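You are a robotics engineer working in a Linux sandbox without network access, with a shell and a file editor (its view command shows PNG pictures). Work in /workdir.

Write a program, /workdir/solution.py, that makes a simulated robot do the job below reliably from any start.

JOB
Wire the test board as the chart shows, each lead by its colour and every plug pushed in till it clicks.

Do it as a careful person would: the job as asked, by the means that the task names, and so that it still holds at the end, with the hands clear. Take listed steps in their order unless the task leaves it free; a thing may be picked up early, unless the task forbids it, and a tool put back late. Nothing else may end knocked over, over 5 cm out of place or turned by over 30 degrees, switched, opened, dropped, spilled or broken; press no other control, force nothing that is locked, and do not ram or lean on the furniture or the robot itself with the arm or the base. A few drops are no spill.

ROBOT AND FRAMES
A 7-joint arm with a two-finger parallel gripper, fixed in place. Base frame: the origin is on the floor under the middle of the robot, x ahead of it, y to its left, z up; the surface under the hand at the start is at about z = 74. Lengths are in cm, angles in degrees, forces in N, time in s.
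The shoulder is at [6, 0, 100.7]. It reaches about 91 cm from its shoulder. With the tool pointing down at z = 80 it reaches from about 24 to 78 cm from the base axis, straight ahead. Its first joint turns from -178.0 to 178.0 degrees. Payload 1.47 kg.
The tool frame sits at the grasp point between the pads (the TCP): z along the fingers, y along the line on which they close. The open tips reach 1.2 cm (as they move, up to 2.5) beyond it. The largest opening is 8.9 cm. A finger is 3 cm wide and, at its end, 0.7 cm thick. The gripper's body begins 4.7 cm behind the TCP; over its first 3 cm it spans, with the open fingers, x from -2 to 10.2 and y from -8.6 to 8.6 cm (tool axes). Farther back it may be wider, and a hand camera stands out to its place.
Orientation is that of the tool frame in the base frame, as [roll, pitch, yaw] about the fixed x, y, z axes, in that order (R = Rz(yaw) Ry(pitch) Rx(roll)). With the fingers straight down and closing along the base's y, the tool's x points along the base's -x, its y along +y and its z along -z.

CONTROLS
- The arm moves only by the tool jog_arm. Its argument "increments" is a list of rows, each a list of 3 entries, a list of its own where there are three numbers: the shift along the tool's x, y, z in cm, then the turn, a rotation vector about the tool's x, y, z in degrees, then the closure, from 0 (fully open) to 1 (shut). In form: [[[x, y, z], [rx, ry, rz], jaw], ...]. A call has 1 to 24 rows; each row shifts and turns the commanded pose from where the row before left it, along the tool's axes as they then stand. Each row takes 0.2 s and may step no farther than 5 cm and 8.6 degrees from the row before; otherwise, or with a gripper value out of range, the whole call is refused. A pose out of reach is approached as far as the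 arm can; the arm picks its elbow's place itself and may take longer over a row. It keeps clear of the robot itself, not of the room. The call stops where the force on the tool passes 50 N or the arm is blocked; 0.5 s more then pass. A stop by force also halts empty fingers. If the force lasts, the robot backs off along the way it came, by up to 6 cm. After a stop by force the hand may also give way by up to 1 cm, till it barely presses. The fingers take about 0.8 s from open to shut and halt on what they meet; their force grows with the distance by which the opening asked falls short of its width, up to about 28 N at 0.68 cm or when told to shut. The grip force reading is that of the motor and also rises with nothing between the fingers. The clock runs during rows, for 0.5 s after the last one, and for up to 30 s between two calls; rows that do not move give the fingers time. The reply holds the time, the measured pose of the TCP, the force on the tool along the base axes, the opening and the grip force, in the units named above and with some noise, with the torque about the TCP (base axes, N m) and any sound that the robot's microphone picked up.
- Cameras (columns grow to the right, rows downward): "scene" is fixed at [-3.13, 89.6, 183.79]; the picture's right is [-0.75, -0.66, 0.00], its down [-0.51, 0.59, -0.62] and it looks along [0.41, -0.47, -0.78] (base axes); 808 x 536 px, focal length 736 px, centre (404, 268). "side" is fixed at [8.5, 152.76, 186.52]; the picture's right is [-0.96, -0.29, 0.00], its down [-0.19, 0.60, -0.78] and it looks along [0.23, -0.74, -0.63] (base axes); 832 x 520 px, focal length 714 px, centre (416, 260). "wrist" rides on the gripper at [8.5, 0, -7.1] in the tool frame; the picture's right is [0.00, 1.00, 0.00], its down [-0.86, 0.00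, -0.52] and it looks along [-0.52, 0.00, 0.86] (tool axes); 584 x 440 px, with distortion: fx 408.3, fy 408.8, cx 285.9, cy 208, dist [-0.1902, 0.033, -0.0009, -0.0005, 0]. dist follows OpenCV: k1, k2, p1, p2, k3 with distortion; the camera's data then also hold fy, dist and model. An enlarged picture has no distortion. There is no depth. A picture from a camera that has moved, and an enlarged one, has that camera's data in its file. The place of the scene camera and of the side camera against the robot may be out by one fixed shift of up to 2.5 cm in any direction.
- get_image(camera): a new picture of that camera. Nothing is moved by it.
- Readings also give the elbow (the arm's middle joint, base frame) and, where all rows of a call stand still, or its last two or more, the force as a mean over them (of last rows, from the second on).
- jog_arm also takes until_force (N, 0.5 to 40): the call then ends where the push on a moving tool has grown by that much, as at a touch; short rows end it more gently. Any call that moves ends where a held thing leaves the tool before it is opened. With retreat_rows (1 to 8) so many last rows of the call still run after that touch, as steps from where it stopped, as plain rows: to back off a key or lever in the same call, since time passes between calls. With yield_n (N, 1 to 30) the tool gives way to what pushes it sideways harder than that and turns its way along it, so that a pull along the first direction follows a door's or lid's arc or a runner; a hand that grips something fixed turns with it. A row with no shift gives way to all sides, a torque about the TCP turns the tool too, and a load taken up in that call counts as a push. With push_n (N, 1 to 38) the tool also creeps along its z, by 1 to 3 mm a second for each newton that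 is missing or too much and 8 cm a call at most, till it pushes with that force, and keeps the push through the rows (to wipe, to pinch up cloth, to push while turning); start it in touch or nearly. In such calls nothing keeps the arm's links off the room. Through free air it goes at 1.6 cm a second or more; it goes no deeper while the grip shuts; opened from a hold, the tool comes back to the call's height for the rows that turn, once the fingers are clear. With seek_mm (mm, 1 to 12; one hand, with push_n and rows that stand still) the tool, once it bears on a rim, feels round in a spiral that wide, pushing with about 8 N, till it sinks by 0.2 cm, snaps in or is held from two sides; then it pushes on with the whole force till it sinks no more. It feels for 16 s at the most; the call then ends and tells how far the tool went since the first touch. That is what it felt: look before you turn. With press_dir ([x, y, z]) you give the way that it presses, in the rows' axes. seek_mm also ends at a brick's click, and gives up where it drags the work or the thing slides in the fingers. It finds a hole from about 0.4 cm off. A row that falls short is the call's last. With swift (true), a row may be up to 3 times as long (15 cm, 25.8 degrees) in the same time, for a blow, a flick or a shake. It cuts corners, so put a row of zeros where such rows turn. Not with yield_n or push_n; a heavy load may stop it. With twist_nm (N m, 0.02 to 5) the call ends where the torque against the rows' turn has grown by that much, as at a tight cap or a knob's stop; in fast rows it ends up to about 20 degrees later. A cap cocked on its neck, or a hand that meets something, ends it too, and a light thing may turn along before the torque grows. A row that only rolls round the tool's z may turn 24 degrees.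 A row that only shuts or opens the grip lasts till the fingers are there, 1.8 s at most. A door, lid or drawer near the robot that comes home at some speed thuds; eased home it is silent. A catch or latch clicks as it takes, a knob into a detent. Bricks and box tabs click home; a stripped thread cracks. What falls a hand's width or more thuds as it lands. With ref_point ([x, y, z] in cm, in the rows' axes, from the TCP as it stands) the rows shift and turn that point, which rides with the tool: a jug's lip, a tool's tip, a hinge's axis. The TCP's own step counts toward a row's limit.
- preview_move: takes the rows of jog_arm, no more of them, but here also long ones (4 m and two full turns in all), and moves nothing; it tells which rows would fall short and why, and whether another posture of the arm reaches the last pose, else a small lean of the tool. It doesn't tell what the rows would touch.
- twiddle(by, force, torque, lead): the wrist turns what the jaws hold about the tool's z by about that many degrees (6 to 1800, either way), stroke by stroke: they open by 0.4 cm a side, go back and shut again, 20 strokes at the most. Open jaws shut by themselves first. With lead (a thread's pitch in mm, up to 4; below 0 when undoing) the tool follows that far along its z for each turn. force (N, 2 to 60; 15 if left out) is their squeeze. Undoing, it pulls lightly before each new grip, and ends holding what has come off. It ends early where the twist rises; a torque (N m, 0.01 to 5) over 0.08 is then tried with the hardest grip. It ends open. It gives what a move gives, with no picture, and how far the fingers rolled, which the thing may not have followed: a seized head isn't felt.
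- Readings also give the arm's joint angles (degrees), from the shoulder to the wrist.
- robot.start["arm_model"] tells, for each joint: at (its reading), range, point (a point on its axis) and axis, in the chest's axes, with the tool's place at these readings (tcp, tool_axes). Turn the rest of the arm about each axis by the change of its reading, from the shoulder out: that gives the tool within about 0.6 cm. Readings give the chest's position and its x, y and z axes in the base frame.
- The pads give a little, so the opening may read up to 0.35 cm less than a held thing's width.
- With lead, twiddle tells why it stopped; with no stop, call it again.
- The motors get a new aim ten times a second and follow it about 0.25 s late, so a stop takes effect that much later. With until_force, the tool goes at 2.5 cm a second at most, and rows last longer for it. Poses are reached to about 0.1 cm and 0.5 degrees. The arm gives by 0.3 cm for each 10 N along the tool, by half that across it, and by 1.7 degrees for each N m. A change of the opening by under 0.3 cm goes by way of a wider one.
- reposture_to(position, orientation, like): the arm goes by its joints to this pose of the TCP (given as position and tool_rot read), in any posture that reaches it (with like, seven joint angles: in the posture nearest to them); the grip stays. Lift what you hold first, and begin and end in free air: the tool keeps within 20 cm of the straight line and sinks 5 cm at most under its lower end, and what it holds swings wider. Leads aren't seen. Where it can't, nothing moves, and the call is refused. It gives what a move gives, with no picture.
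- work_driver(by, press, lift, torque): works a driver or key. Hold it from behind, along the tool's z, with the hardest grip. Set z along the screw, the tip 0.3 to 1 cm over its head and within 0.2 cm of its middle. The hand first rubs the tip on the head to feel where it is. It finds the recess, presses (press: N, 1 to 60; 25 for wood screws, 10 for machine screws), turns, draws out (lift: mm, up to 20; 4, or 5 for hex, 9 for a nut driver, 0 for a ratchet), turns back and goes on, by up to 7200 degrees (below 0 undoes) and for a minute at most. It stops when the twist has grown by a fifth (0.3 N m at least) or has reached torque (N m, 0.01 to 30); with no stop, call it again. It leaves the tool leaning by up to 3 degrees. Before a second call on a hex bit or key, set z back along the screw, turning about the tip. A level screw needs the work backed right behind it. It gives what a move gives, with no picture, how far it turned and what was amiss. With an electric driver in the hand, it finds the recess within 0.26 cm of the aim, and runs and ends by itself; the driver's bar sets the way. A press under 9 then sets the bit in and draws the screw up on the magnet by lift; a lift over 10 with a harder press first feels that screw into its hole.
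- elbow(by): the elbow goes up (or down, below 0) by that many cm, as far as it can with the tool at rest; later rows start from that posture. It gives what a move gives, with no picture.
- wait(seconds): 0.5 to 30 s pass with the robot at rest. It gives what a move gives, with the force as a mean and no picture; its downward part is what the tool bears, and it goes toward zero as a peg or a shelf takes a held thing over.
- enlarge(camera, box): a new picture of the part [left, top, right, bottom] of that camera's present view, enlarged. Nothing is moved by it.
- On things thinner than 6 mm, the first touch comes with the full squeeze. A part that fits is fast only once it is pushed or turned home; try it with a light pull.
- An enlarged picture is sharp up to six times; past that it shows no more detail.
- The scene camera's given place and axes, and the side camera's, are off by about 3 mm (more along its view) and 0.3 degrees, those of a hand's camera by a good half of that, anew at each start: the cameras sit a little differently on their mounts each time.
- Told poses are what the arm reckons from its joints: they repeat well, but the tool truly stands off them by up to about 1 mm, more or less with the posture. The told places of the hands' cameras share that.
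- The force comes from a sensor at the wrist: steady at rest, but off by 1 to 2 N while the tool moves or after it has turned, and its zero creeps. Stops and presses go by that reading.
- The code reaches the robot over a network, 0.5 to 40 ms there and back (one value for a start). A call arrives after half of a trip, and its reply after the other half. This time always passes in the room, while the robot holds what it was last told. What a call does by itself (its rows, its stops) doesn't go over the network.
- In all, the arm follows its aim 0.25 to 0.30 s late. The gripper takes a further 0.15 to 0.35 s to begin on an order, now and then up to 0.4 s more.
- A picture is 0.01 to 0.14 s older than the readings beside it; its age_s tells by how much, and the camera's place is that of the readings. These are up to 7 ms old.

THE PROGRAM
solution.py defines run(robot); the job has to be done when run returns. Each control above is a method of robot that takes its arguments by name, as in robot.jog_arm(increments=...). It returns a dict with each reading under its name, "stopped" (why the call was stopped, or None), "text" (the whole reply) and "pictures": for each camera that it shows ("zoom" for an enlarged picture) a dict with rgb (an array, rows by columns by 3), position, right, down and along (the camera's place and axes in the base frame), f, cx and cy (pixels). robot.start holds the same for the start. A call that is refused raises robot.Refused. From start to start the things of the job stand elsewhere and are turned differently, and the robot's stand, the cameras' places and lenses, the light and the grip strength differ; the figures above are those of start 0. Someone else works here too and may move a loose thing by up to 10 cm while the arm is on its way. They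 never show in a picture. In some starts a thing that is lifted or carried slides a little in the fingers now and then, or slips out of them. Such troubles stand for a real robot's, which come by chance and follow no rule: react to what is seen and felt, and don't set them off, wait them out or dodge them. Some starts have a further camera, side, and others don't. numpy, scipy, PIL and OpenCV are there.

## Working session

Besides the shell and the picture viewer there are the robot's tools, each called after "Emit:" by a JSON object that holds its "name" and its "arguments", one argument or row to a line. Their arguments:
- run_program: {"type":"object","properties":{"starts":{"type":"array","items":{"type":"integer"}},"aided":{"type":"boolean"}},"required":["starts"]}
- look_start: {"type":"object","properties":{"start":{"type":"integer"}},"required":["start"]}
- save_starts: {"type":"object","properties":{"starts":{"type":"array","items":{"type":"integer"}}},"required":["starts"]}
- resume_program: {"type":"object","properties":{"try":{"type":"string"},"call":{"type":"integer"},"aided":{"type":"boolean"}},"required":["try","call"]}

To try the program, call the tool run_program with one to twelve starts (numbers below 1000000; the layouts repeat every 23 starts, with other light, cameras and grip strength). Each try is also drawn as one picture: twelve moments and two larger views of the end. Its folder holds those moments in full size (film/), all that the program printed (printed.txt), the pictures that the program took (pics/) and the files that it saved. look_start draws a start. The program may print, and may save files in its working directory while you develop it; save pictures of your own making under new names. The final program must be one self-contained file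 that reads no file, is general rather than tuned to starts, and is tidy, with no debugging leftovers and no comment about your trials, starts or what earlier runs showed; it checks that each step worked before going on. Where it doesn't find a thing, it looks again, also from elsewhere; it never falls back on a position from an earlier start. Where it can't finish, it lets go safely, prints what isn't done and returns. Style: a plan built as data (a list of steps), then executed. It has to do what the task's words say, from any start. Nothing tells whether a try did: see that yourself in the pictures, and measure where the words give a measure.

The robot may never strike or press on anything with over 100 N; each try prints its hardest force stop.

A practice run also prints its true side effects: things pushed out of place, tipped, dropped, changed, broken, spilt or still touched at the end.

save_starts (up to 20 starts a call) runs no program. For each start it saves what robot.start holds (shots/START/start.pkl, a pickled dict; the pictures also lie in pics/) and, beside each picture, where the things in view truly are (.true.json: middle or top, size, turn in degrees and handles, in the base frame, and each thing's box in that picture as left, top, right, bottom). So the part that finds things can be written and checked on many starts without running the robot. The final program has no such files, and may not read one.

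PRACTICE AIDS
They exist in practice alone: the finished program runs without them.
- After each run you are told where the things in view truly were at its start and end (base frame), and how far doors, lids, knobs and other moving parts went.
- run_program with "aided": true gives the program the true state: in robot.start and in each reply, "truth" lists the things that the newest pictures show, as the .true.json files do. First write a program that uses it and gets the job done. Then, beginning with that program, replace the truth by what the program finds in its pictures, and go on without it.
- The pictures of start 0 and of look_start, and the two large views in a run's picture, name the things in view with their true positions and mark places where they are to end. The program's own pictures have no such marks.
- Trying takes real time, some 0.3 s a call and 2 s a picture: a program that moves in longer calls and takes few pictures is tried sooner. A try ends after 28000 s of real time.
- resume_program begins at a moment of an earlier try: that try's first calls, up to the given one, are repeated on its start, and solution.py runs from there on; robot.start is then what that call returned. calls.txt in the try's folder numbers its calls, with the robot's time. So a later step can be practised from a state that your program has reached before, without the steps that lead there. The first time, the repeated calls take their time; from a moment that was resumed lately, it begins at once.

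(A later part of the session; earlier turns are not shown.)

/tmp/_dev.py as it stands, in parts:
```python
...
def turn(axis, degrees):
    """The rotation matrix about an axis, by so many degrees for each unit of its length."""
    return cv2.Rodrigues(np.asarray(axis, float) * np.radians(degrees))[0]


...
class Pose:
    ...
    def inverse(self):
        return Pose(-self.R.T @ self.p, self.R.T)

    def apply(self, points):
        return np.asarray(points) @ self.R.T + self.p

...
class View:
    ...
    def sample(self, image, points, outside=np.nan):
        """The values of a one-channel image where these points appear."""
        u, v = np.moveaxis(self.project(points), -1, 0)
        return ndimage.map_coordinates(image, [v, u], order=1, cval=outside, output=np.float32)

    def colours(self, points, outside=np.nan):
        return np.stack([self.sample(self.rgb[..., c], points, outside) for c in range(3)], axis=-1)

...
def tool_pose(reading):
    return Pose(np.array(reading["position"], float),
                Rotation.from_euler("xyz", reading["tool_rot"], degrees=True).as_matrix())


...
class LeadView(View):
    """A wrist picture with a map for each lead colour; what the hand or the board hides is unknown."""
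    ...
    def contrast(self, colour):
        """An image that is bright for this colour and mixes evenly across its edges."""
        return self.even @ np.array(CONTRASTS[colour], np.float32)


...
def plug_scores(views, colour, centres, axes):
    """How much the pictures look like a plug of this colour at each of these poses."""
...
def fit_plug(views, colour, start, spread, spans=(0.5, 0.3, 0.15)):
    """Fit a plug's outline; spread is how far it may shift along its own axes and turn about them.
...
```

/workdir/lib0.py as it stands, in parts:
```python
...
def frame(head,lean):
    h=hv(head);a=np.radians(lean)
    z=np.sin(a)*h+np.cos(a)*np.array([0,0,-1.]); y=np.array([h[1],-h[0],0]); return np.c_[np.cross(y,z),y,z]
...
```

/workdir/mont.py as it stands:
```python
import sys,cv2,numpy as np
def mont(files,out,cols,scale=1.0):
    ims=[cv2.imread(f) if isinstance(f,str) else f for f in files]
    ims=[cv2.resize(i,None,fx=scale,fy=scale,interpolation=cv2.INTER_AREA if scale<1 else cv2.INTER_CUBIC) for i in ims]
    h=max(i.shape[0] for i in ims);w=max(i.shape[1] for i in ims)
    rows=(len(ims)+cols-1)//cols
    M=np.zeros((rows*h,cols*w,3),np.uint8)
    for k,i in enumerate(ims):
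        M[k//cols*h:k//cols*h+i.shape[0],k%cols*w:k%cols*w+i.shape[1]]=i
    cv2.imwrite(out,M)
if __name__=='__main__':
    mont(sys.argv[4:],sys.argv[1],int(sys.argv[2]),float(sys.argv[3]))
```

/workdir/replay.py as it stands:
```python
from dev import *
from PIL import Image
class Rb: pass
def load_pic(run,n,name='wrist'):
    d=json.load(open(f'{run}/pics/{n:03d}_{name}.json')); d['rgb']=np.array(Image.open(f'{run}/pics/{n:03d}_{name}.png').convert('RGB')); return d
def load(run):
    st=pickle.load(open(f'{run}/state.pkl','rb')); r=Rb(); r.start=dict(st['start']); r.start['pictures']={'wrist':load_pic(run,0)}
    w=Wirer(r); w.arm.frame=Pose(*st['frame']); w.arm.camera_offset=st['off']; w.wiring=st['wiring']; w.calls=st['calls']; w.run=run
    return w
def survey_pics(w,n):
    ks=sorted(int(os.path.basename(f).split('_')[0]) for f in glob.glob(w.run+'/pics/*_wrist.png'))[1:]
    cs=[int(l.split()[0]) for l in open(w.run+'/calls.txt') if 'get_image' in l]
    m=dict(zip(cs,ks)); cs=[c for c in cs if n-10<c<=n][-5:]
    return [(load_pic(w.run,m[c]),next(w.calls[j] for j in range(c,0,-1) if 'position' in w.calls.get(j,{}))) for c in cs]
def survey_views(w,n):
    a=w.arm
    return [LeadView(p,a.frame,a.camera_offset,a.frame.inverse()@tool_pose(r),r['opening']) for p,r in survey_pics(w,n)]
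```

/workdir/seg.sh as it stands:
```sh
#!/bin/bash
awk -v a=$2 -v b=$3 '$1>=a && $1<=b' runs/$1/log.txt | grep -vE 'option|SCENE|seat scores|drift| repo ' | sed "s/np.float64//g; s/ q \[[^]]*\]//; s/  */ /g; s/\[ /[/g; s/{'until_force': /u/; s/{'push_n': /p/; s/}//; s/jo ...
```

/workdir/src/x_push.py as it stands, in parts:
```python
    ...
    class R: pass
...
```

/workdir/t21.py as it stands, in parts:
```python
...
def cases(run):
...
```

```bash
cd /workdir; sed "s/np.float64//g; s/ q \[[^]]*\]//; s/  */ /g; s/\[ /[/g" runs/018_start28/log.txt | cut -c1-260
```

```text
1 t382 . jog_ 3 [-4.7 7.46 6.05] F [-0.1, -0.2, 0.1] o 1.4 
2 t383 . jog_ 1 [-4.43 7.58 6.21] F [0.0, -0.4, 0.1] o 1.4 
3 t385 . jog_ 9 {'until_force': 4.0} [-3.58 7.46 6.29] F [0.5, -1.0, 1.8] o 1.4 stopped in row 6: the force on the tool changed by as much as was asked; the commanded pose now lies on the ro
4 t385 STATE touch d [-0.87 -0.06 0.16] pitch 0.1 F [0.5 -1. 1.8] T [-0.03 -0.07 -0.04] [] true [-2.32 7.4 4.02] tilt 83 inhand [0.05 -0.05 -0.09]
5 t386 . jog_ 3 {'push_n': 8} [-3.28 7.44 6.29] F [-6.7, -3.3, 6.1] o 1.4 
6 t386 STATE push8 d [-0.58 -0.08 0.15] pitch -0.2 F [-6.7 -3.3 6.1] T [-0.11 -0.04 -0.13] [] true [-2.02 7.4 4.02] tilt 83 inhand [0.07 -0.02 -0.08]
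7 t387 . jog_ 3 {'push_n': 17} [-3.09 7.48 6.28] F [-15.4, -5.3, 9.2] o 1.4 
8 t387 STATE push17 d [-0.41 -0.05 0.13] pitch -0.6 F [-15.4 -5.3 9.2] T [-0.15 0.06 -0.19] [] true [-1.82 7.4 4.02] tilt 83 inhand [0.09 -0.05 -0.06]
9 t389 . jog_ 4 {'push_n': 17} [-2.98 7.46 5.78] F [-20.2, -6.0, 10.6] o 1.4 snap 
10 t389 STATE wiggle 2 d [-0.01 -0.07 -0.19] pitch 7.2 F [-20.2 -6. 10.6] T [-0.1 0.13 -0.14] ['snap'] true [-1.42 7.4 3.72] tilt 90 inhand [0.09 -0.03 -0.06]
11 t391 . jog_ 9 [-4.6 7.53 5.72] F [0.2, -0.2, -0.2] o 1.4 pop 
12 t391 STATE out d [-1.6 0.01 -0.22] pitch 8.1 F [0.2 -0.2 -0.2] T [0.01 0.02 0.01] ['snap', 'pop'] true [-3.02 7.5 3.62] tilt 91 inhand [0.07 -0.02 -0.12]
13 t393 . jog_ 2 [-4.67 7.48 6.19] F [0.1, -0.2, -0.1] o 1.4 
14 t394 . jog_ 1 [-4.46 7.54 6.3 ] F [0.0, 0.0, 0.0] o 1.4 
15 t396 . jog_ 9 {'until_force': 4.0} [-3.34 7.43 6.27] F [0.8, -0.6, -0.8] o 1.4 stopped in row 8: the force on the tool changed by as much as was asked; the commanded pose now lies on the ro
16 t396 STATE touch d [-0.62 -0.08 0.14] pitch 0.2 F [0.8 -0.6 -0.8] T [0. -0.03 -0.01] [] true [-2.12 7.4 4.02] tilt 83 inhand [0.01 -0.02 -0.07]
17 t399 . jog_ 10 {'push_n': 17} [-2.99 7.45 6.39] F [-15.8, -0.5, 3.3] o 1.4 
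18 t399 STATE yield17 d [-0.37 -0.08 0.21] pitch -2.3 F [-15.8 -0.5 3.3] T [-0.06 0.31 -0.03] [] true [-1.82 7.4 4.12] tilt 81 inhand [0.06 -0.03 -0.04]
19 t401 . jog_ 9 [-4.5 7.25 6.62] F [0.3, -0.1, -0.2] o 1.4 
20 t401 STATE out d [-1.85 -0.28 0.45] pitch -1.5 F [0.3 -0.1 -0.2] T [-0. 0.04 0. ] [] true [-3.32 7.2 4.32] tilt 82 inhand [0.04 -0.02 -0.09]
21 t402 . jog_ 3 [-4.95 7.54 5.67] F [0.1, -0.3, -0.1] o 1.4 
22 t403 . jog_ 1 [-4.67 7.48 5.65] F [0.0, -0.2, -0.2] o 1.4 
23 t405 . jog_ 9 {'until_force': 4.0} [-3.86 7.42 5.74] F [0.4, -0.6, 1.8] o 1.4 stopped in row 6: the force on the tool changed by as much as was asked; the commanded pose now lies on the ro
24 t405 STATE touch corrected d [-0.88 -0.08 -0.22] pitch 7.3 F [0.4 -0.6 1.8] T [0. -0.09 -0.01] [] true [-2.32 7.4 3.72] tilt 91 inhand [0.07 -0.02 -0.02]
25 t409 . jog_ 3 {'push_n': 17} [-2.9 7.48 5.95] F [0.4, -0.1, 0.2] o 1.4 snap stopped in row 3: it sank and bears again, or is held from two sides; the commanded pose is now the measured o
26 t409 STATE seek17 d [-0.04 -0.07 -0.09] pitch 4.2 F [0.4 -0.1 0.2] T [-0.02 -0.04 -0.01] ['snap'] true [-1.52 7.4 3.82] tilt 88 inhand [0.02 -0.04 -0.04]
26 t409 time: 408.6
position: [57.32, 23.88, 80.23]
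tool_rot: [178.7, -24.3, 0.6]
contact_force: [0.4, -0.1, 0.2]
mean force: [-7.66, -1.23, 3.24]
ft_torque: [-0.02, -0.04, -0.01]
opening: 1.4
grasp_force: 27.6
joint angles: [23.7, 23.2, 1.0, 122.8, -43.5, 16.4, 64.3]
elbow: [21.0, 6.69, 125.61]
joints allow a turn about the tool's z of: [190.0, -250.0]
the tool went since the first touch: [0.75, 0.04, 0.19]
chest position: [0.02, -0.0, 100.72]
chest axes: [[1.0, -0.0001, 0.0], [0.0001, 1.0, 0.0], [0.0, 0.0, 1.0]]
heard: snap
stopped in row 3: it sank and bears again, or is held from two sides; the commanded pose is now the measured one
```

```bash
cd /workdir; ./seg.sh 017_start3 217 242 150;  ./seg.sh 017_start3 350 395 150; ls runs/017_start3/scene*
```

```text
217 t500 seen 5 clicked 5 empty [] pops 0 unseen { cpu 67.9
217 t500 MOVE white [-18.74 0.04 0.7 ] D None cost 2.44 o 2.8 slide 4.0 tool [-19.57 -1.11 2.94] lean 28 roll -0 held [0.2 0. 2.64] cpu 68.1
219 t511 . 5 [-20.54 -2.38 7.49] F [0.4, 0.0, -0.8] o 2.8 
220 t512 . 3 [-20.59 -2.46 6.05] F [0.3, 0.2, -0.3] o 2.8 
221 t512 FIT near white shift [0.01 0.01 0.01] turn [0. 0. 2.42] support 46 0.9082608124169702
222 t514 . 6 [-22.32 -5.15 4.73] F [0.1, -0.2, -0.4] o 2.8 
223 t517 . 9 u3.0 [-21.97 -4.44 2.93] F [0.0, -0.2, -0.1] o 2.8 
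224 t519 . 11 u3.0 [-19.62 -1.15 2.93] F [-0.7, -0.2, 0.5] o 2.8 
225 t520 . 1 [-19.61 -1.15 2.93] F [-0.1, 0.0, 0.1] o 1.45 
226 t520 TRUE in hand white [1.84 0.15 0.25] 84 [1.4, 1.4, 5.0] o 1.45
227 t524 . 13 u6.0 [-20.82 -2.84 8.71] F [0.3, 0.1, -0.3] o 1.45 
228 t529 . 24 u6.0 [-10.02 -1.76 8.77] F [0.0, 0.1, -0.1] o 1.45 
229 t531 . 8 u6.0 [-6.44 -1.37 8.74] F [0.0, -0.1, -0.2] o 1.45 
230 t533 . 5 u6.0 [-6.02 -1.59 6.52] F [0.2, 0.3, -0.1] o 1.45 
231 t533 TRUE in hand white [1.81 0.1 0.26] 84 [1.4, 1.4, 5.0] o 1.45
232 t534 . 3 u6.0 [-5.33 -1.55 6.29] F [4.5, 0.6, -2.7] o 1.4 sr 3 F
233 t535 . 6 u6.0 [-5.3 -1.5 6.27] F [1.6, 0.6, -2.0] o 1.4 sr 3 F
233 t535 SNAG
234 t537 . 9 u6.0 [-5.57 -1.94 6.09] F [-2.9, 0.3, -0.6] o 1.45 sr 3 F
235 t539 . 6 u6.0 [-7.78 -1.76 5.68] F [0.2, 0.0, -0.5] o 1.4 
235 t539 TROUBLE the lead caught on something
236 t540 . 1 u4.0 [-7.75 -1.78 5.68] F [0.0, 0.3, -0.2] o 1.4 
237 t542 . 8 u3.0 [-7.72 -1.73 2.88] F [-0.4, -0.2, 0.6] o 1.4 sr 8 F
238 t544 . 1 [-7.71 -1.73 2.88] F [-0.3, 0.0, -0.1] o 2.52 
239 t546 . 8 u4.0 [-9.4 -1.98 6. ] F [0.0, 0.2, -0.2] o 2.52 
240 t551 . 24 u4.0 [-9.47 -1.88 17.91] F [-0.4, 0.1, 0.1] o 2.52 
241 t552 . 2 u4.0 [-9.45 -1.92 18.85] F [0.3, -0.2, -0.1] o 2.52 
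242 t553 . 1 [-9.45 -1.89 18.96] F [0.3, -0.2, 0.0] o 0.0 
350 t781 seen 8 clicked 8 empty [] pops 0 unseen { cpu 95.8
350 t781 MOVE yellow [-15.98 -28.36 0.7 ] A [-12.5 -22. 46. ] cost 0.03 o 2.8 slide 0.0 tool [-16.06 -27.17 2.88] lean 20 roll 0 held [0.37 0. 2.46] c
352 t795 . 5 [-16.24 -25.99 7.63] F [0.2, 0.4, -0.3] o 2.8 
353 t796 . 3 [-16.07 -26. 6.21] F [0.3, 0.3, -0.5] o 2.8 
354 t796 FIT near yellow shift [0.21 -0.03 -0.01] turn [0. 0.06 -1.11] support 51 1.3129324281252293
355 t798 . 2 [-16.12 -26.72 4.74] F [0.4, 0.3, -0.6] o 2.8 
356 t800 . 8 u3.0 [-16.1 -27.37 2.87] F [-0.2, 0.0, -0.2] o 2.8 
357 t801 . 1 [-16.09 -27.37 2.88] F [0.2, 0.3, 0.0] o 1.4 
358 t801 TRUE in hand yellow [-0.17 -0.07 -0.02] 90 [1.4, 1.4, 5.0] o 1.4
359 t804 . 13 u6.0 [-16.16 -25.43 8.81] F [-0.1, -0.4, -0.7] o 1.4 
360 t810 . 24 u6.0 [-17.35 -26.66 14.65] F [-0.3, 0.1, 0.4] o 1.4 
361 t815 . 24 u6.0 [-15.75 -25.63 26.54] F [0.0, 0.0, -0.3] o 1.4 
362 t820 . 24 u6.0 [-14.53 -25.01 35.36] F [-1.2, 0.3, -5.2] o 1.4 sr 21 F
363 t821 . 5 u6.0 [-15.09 -24.78 33.05] F [0.2, -0.1, -0.2] o 1.4 
363 t821 SNAG
364 t826 . 9 u6.0 [-14.77 -25.19 33.04] F [0.1, -0.1, -0.9] o 1.4 
365 t832 . 24 u3.0 [-14.75 -25.19 23.53] F [0.1, 0.1, 0.0] o 1.4 
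366 t837 . 24 u3.0 [-14.87 -25.25 14.02] F [-0.3, -0.2, -0.3] o 1.4 
367 t842 . 24 u3.0 [-14.9 -25.29 4.55] F [0.0, 0.1, -0.2] o 1.4 
368 t844 . 4 u3.0 [-14.95 -25.33 2.91] F [0.1, -0.2, 0.4] o 1.4 
369 t845 . 1 [-14.96 -25.31 2.91] F [-0.4, -0.2, -0.2] o 2.52 
370 t847 . 7 u4.0 [-15.37 -26.48 6.2 ] F [-0.1, 0.1, -0.1] o 2.52 
371 t852 . 24 u4.0 [-15.35 -26.47 17.98] F [-0.1, 0.1, -0.1] o 2.52 
372 t853 . 2 u4.0 [-15.35 -26.48 19.02] F [0.2, -0.1, -0.2] o 2.52 
373 t854 . 1 [-15.35 -26.47 19.01] F [0.2, 0.1, 0.1] o 0.0 
383 t865 seen 8 clicked 8 empty [] pops 0 unseen {'yellow': 1 cpu 102.7
384 t870 . 1 [-19.87 27.01 20.98] F [-0.3, 0.9, -0.1] o 0.0 
runs/017_start3/scene_022.jpg
runs/017_start3/scene_042.jpg
runs/017_start3/scene_080.jpg
runs/017_start3/scene_111.jpg
runs/017_start3/scene_149.jpg
runs/017_start3/scene_179.jpg
runs/017_start3/scene_217.jpg
runs/017_start3/scene_252.jpg
runs/017_start3/scene_281.jpg
runs/017_start3/scene_320.jpg
runs/017_start3/scene_350.jpg
runs/017_start3/scene_383.jpg
runs/017_start3/scene_398.jpg
runs/017_start3/scene_413.jpg
runs/017_start3/scene_435.jpg
runs/017_start3/scene_457.jpg
runs/017_start3/scene_489.jpg
runs/017_start3/scene_504.jpg
runs/017_start3/scene_519.jpg
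runs/017_start3/scene_534.jpg
runs/017_start3/scene_549.jpg
runs/017_start3/scene_564.jpg
runs/017_start3/scene_579.jpg
runs/017_start3/scene_594.jpg
runs/017_start3/scene_609.jpg
runs/017_start3/scene_624.jpg
runs/017_start3/scene_639.jpg
runs/017_start3/scene_654.jpg
runs/017_start3/scene_669.jpg
runs/017_start3/scene_684.jpg
```

```bash
cd /workdir; R=runs/017_start3; python3 mont.py v/a.png 2 0.9 $R/scene_022.jpg $R/scene_179.jpg $R/scene_217.jpg $R/scene_252.jpg $R/scene_281.jpg $R/scene_320.jpg $R/scene_350.jpg $R/scene_4{0,1}*.jpg 2>&1 | tail -1; python3 -c "
import cv2;print(cv2.imread('v/a.png').shape)"
```

```text
(222, 1168, 3)
```

View /workdir/v/a.png

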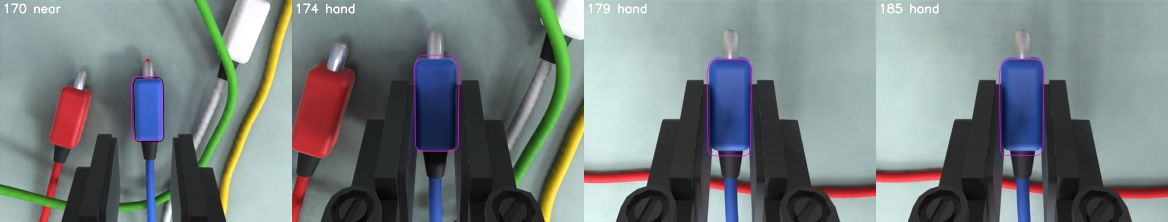

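```bash
cd /workdir; R=runs/017_start3; python3 mont.py v/a.png 2 0.9 $R/scene_{022,179,217,252,281,320,350,383}.jpg
```

```text
(no output)
```

View /workdir/v/a.png

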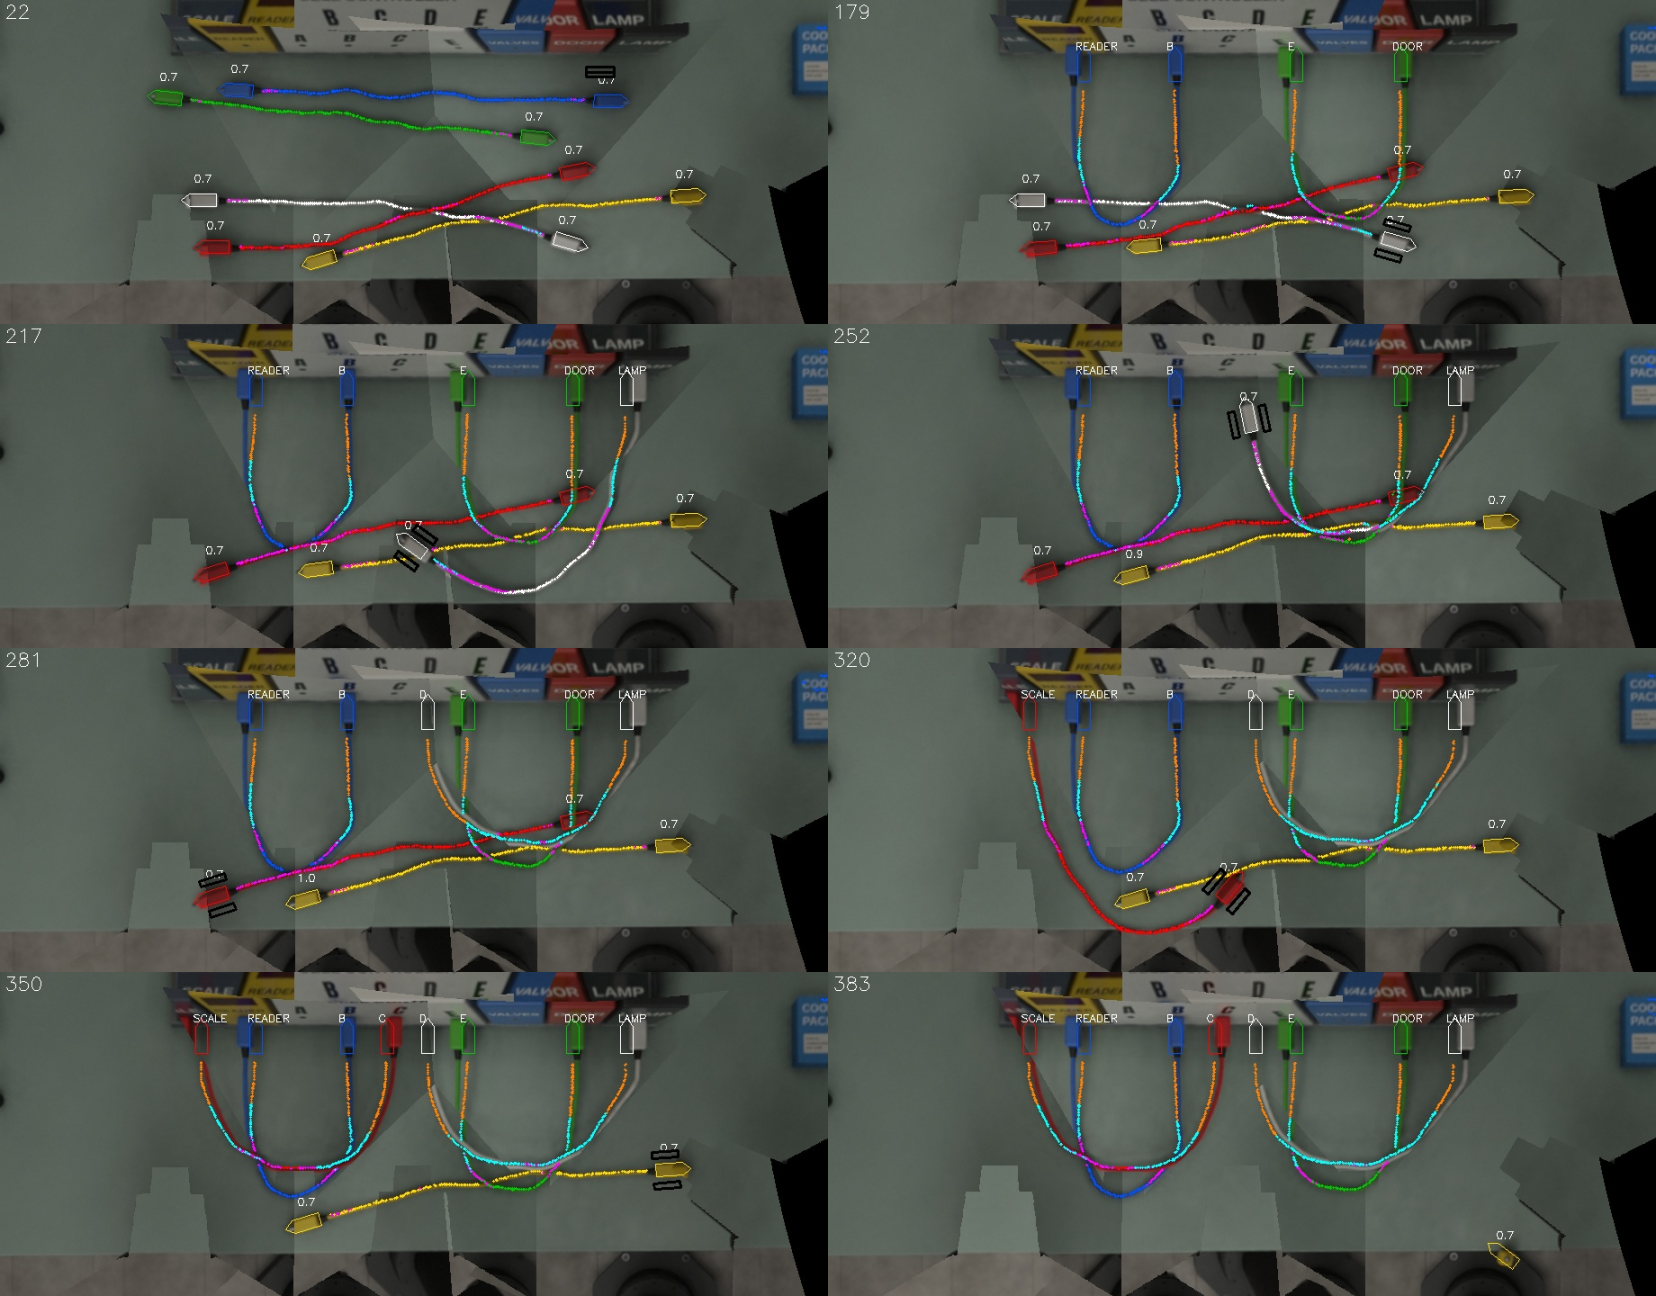

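```bash
cd /workdir; grep -E "FIT near|TROUBLE" runs/017_start10/log.txt | sed -n 6,12p | cut -c1-150; ./seg.sh 017_start25 113 121 150; ./seg.sh 017_start25 374 383 150;  R=runs/017_start10; Q=runs/017_start25; python3 mont.py v/a.png 3 0.7 $R/fit_232_near.jpg $R/fit_327_near.jpg $Q/fit_117_near.jpg $Q/fit_378_near.jpg $Q/fit_401_near.jpg $Q/fit_223_near.jpg; python3 mont.py v/b.png 2 0.9 $R/scene_228.jpg $Q/scene_{022,062,093,113,134,174,374}.jpg
```

```text
232 t500 FIT near white shift [ 0.08 -0.19 -0.  ] turn [ 0.01 -0.    1.6 ] support 18 0.49386132452161996
232 t500 TROUBLE the white plug is not where it was seen
250 t532 FIT near white shift [ 0.12 -0.17 -0.  ] turn [ 0.  -0.   2.1] support 18 0.35163489999675895
250 t532 TROUBLE the white plug is not where it was seen
268 t563 FIT near white shift [ 0.01 -0.23 -0.  ] turn [ 0.01 -0.    1.96] support 11 0.3570434795500862
268 t563 TROUBLE the white plug is not where it was seen
286 t593 FIT near white shift [-0.02 -0.05 -0.  ] turn [-0.   -0.01 -0.23] support 40 1.2183710194551027
113 t231 seen 1 clicked 1 empty [] pops 0 unseen { cpu 63.0
113 t231 MOVE red [-9.27 -10.74 0.7 ] C None cost 6.91 o 2.1 slide 0.0 tool [-9.13 -9.54 2.88] lean 20 roll 0 held [0.38 0.15 2.46] cpu 63.2
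115 t245 . 5 [-9.15 -8.41 7.68] F [0.6, -0.1, 0.4] o 2.09 
116 t247 . 3 [-9.02 -8.46 6.17] F [0.3, -0.5, 0.1] o 2.09 
117 t247 FIT near red shift [0.14 0.03 -0.01] turn [0. 0.08 0.2 ] support 54 1.3129324281252293
118 t248 . 2 [-9.23 -8.98 4.71] F [0.1, -0.2, 0.0] o 2.09 
119 t250 . 8 u3.0 [-9.1 -9.42 3.51] F [0.1, 0.0, 0.4] o 2.09 sr 8 F
120 t252 . 6 u4.0 [-9.24 -8.95 4.67] F [0.3, 0.0, 0.1] o 2.09 
120 t252 TROUBLE the fingers met something beside the plug
121 t253 . 1 [-9.24 -8.95 4.68] F [0.0, 0.0, 0.0] o 2.59 
374 t841 seen 5 clicked 5 empty [] pops 0 unseen { cpu 143.4
374 t841 MOVE white [-18.61 -25.53 0.7 ] LAMP None cost 2.13 o 2.8 slide 4.0 tool [-19.19 -24.49 2.88] lean 20 roll 0 held [0.38 -0. 2.46] cpu 143.6
376 t854 . 5 [-19.78 -23.41 7.76] F [0.0, -0.6, -0.4] o 2.81 
377 t856 . 3 [-19.75 -23.42 6.2 ] F [-0.1, -0.2, 0.1] o 2.81 
378 t856 FIT near white shift [0.09 0.11 -0. ] turn [-0. 0.01 0.22] support 49 1.3129324281252293
379 t858 . 6 [-21.27 -20.43 4.76] F [0.2, -0.3, 0.0] o 2.81 
380 t860 . 8 u3.0 [-21.05 -21.06 2.86] F [0.0, 0.2, 0.0] o 2.81 
381 t862 . 11 u3.0 [-19.71 -23.42 2.86] F [0.1, -0.1, 0.1] o 2.81 sr 10 F
382 t864 . 7 u4.0 [-21.06 -21.11 2.81] F [-0.4, 0.0, 0.1] o 2.81 
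382 t864 TROUBLE the fingers met something beside the plug
383 t865 . 1 [-21.07 -21.12 2.81] F [-0.2, 0.1, 0.0] o 3.28 
```

View /workdir/v/a.png

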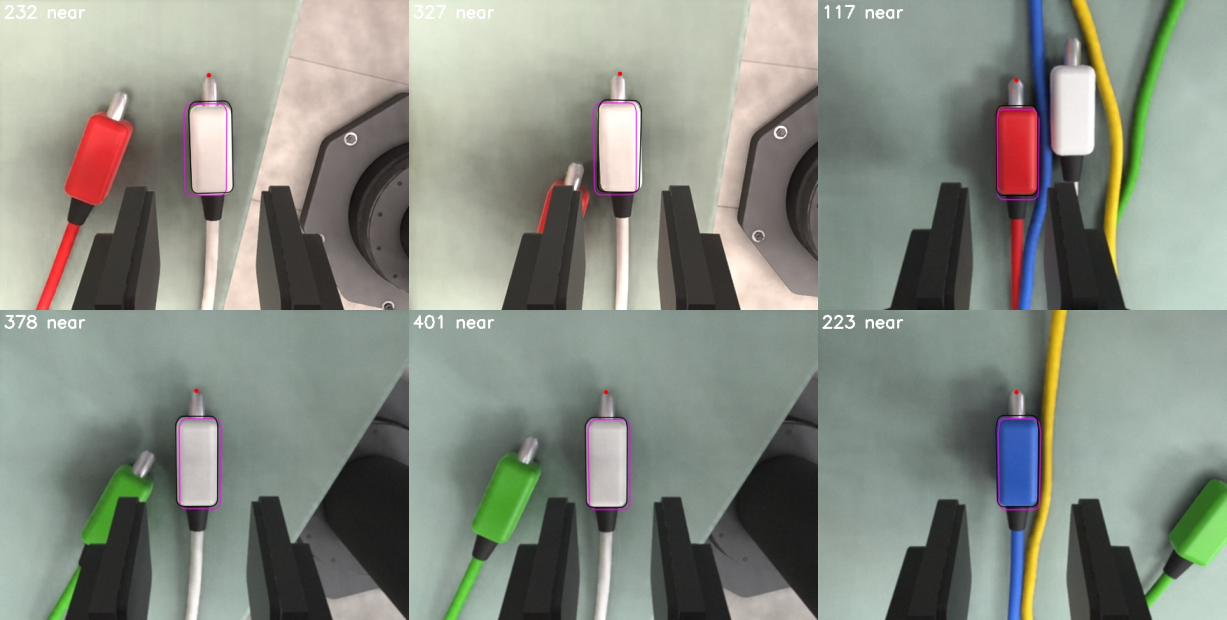

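View /workdir/v/b.png

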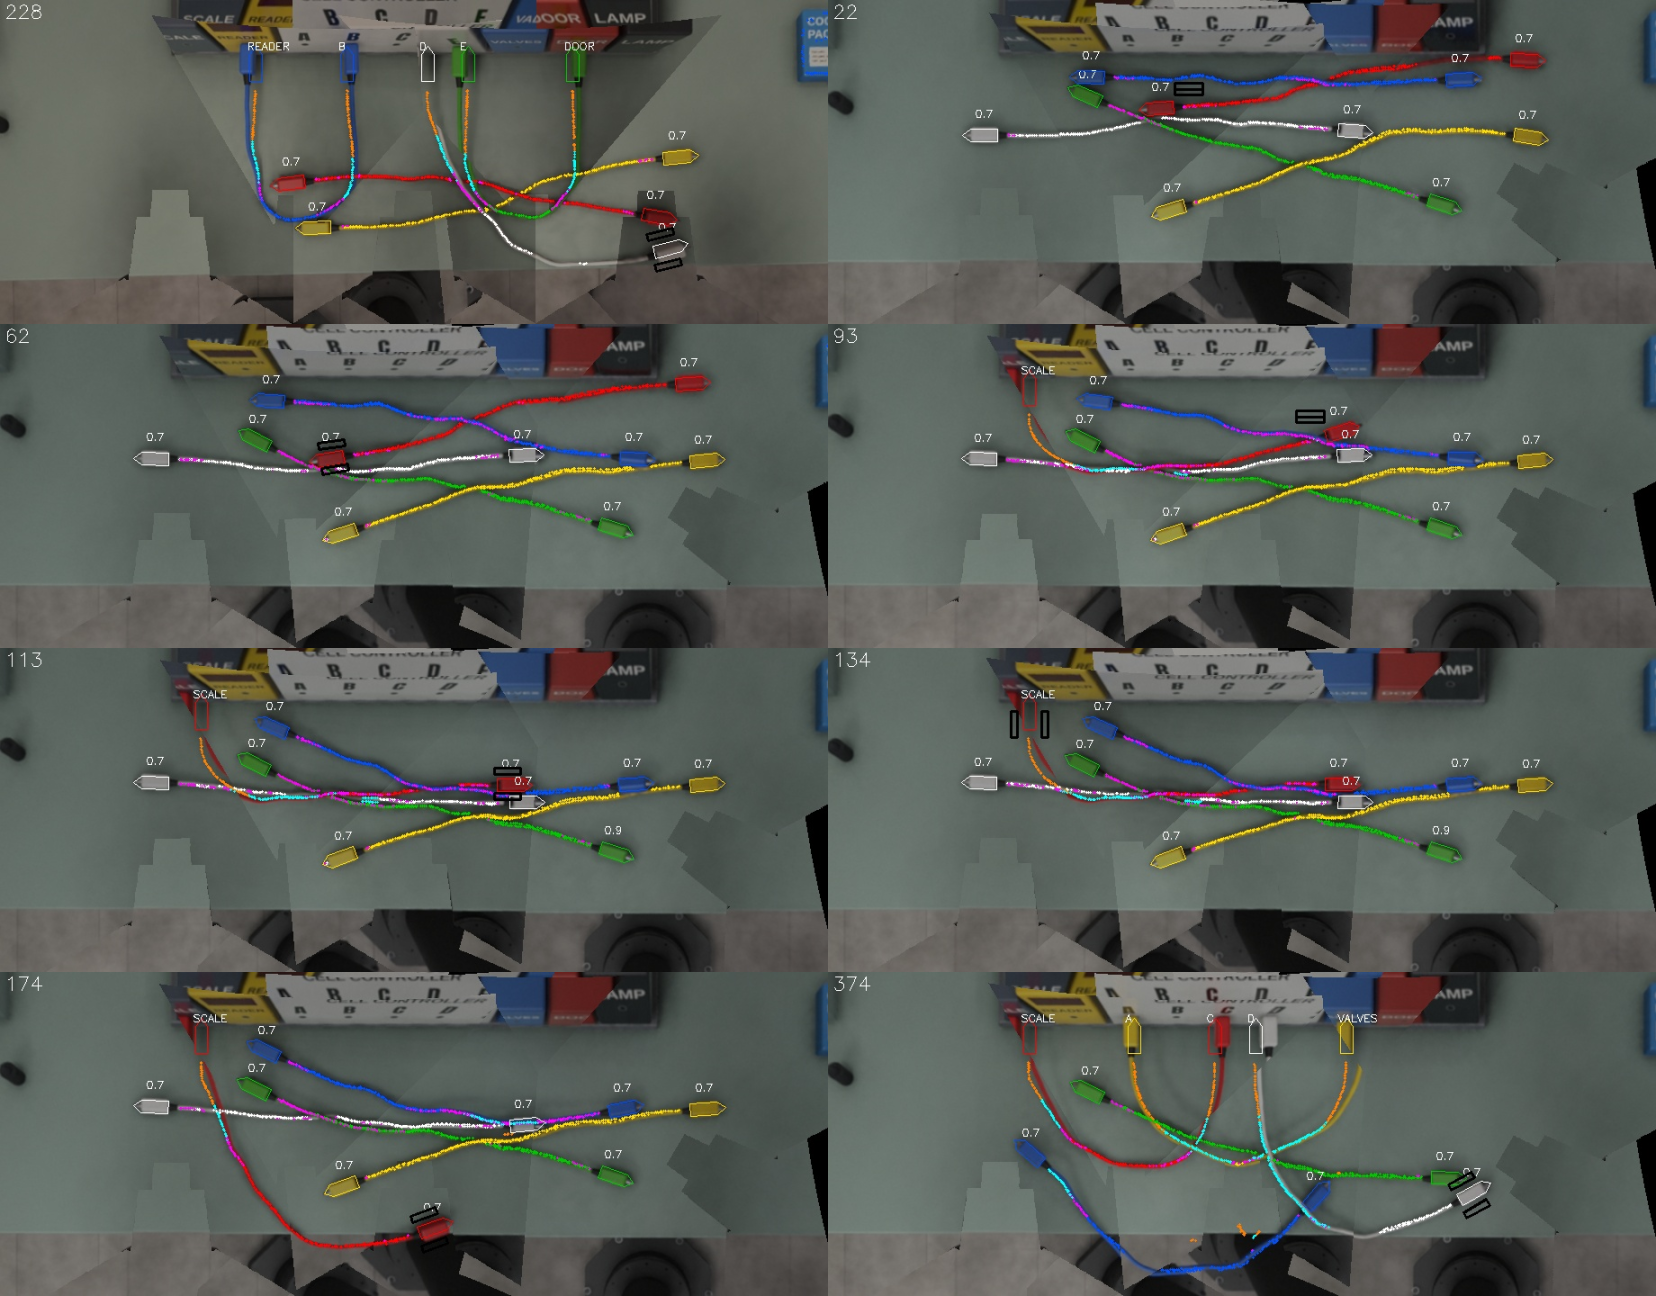

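```bash
cd /workdir; cat > t22.py <<'E'
from t21 import *
ims=[]
for run,ns in (('runs/017_start10',(232,327,190)),('runs/017_start25',(378,)),('runs/017_start3',(183,221))):
    w,C=cases(run); a=w.arm
    for k in C:
        if k['n'] in ns:
            N=LeadView(load_pic(run,k['zoom'],'zoom'),a.frame,a.camera_offset,a.frame.inverse()@tool_pose(k['r']),k['r']['opening'])
            P=Pose(k['p'],turn(Z,k['h'])); P,s=fit_plug([N],'white',P,(.5,.5,.05,1,1,10))
            pts=P.apply([[0,0,.7],[0,2,-.7],[3.5,0,-.7]])
            print(k['n'],N.pixels_per_cm,N.rgb.shape,s,plug_scores([N],'white',P.p[None],P.R[None]),N.colours(pts).round(),N.sample(N.contrast('white'),pts))
            ims.append(np.hstack([bgr(N.even*255),bgr(np.dstack([N.maps['white']*255,N.maps['white']*255,np.maximum(N.maps['white']*255,N.hidden*100)]))]))
mont(ims,'v/a.png',2,0.55)
E
python3 t22.py
```

```text
190 40.570218968186595 (443, 584, 3) 6 [0.73] [[252. 234. 222.]
 [206. 209. 190.]
 [217. 225. 204.]] [0.19 0.05 0.02]
232 40.58745244650882 (443, 584, 3) 18 [0.49] [[249. 228. 218.]
 [104. 100.  90.]
 [196. 200. 183.]] [ 0.15  0.03 -0.04]
327 40.71538394011964 (443, 584, 3) 28 [0.98] [[255. 235. 224.]
 [117. 119. 106.]
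 [194. 199. 180.]] [0.23 0.03 0.03]
378 39.91833026832064 (443, 584, 3) 50 [1.31] [[193. 188. 187.]
 [144. 142. 143.]
 [144. 161. 151.]] [0.28 0.19 0.03]
183 41.17395960483149 (443, 584, 3) 53 [1.29] [[237. 232. 222.]
 [110. 121. 109.]
 [173. 191. 175.]] [ 0.26 -0.01 -0.01]
221 40.454880802398584 (443, 584, 3) 46 [0.91] [[254. 255. 254.]
 [252. 240. 101.]
 [171. 182. 167.]] [0.17 0.25 0.03]
```

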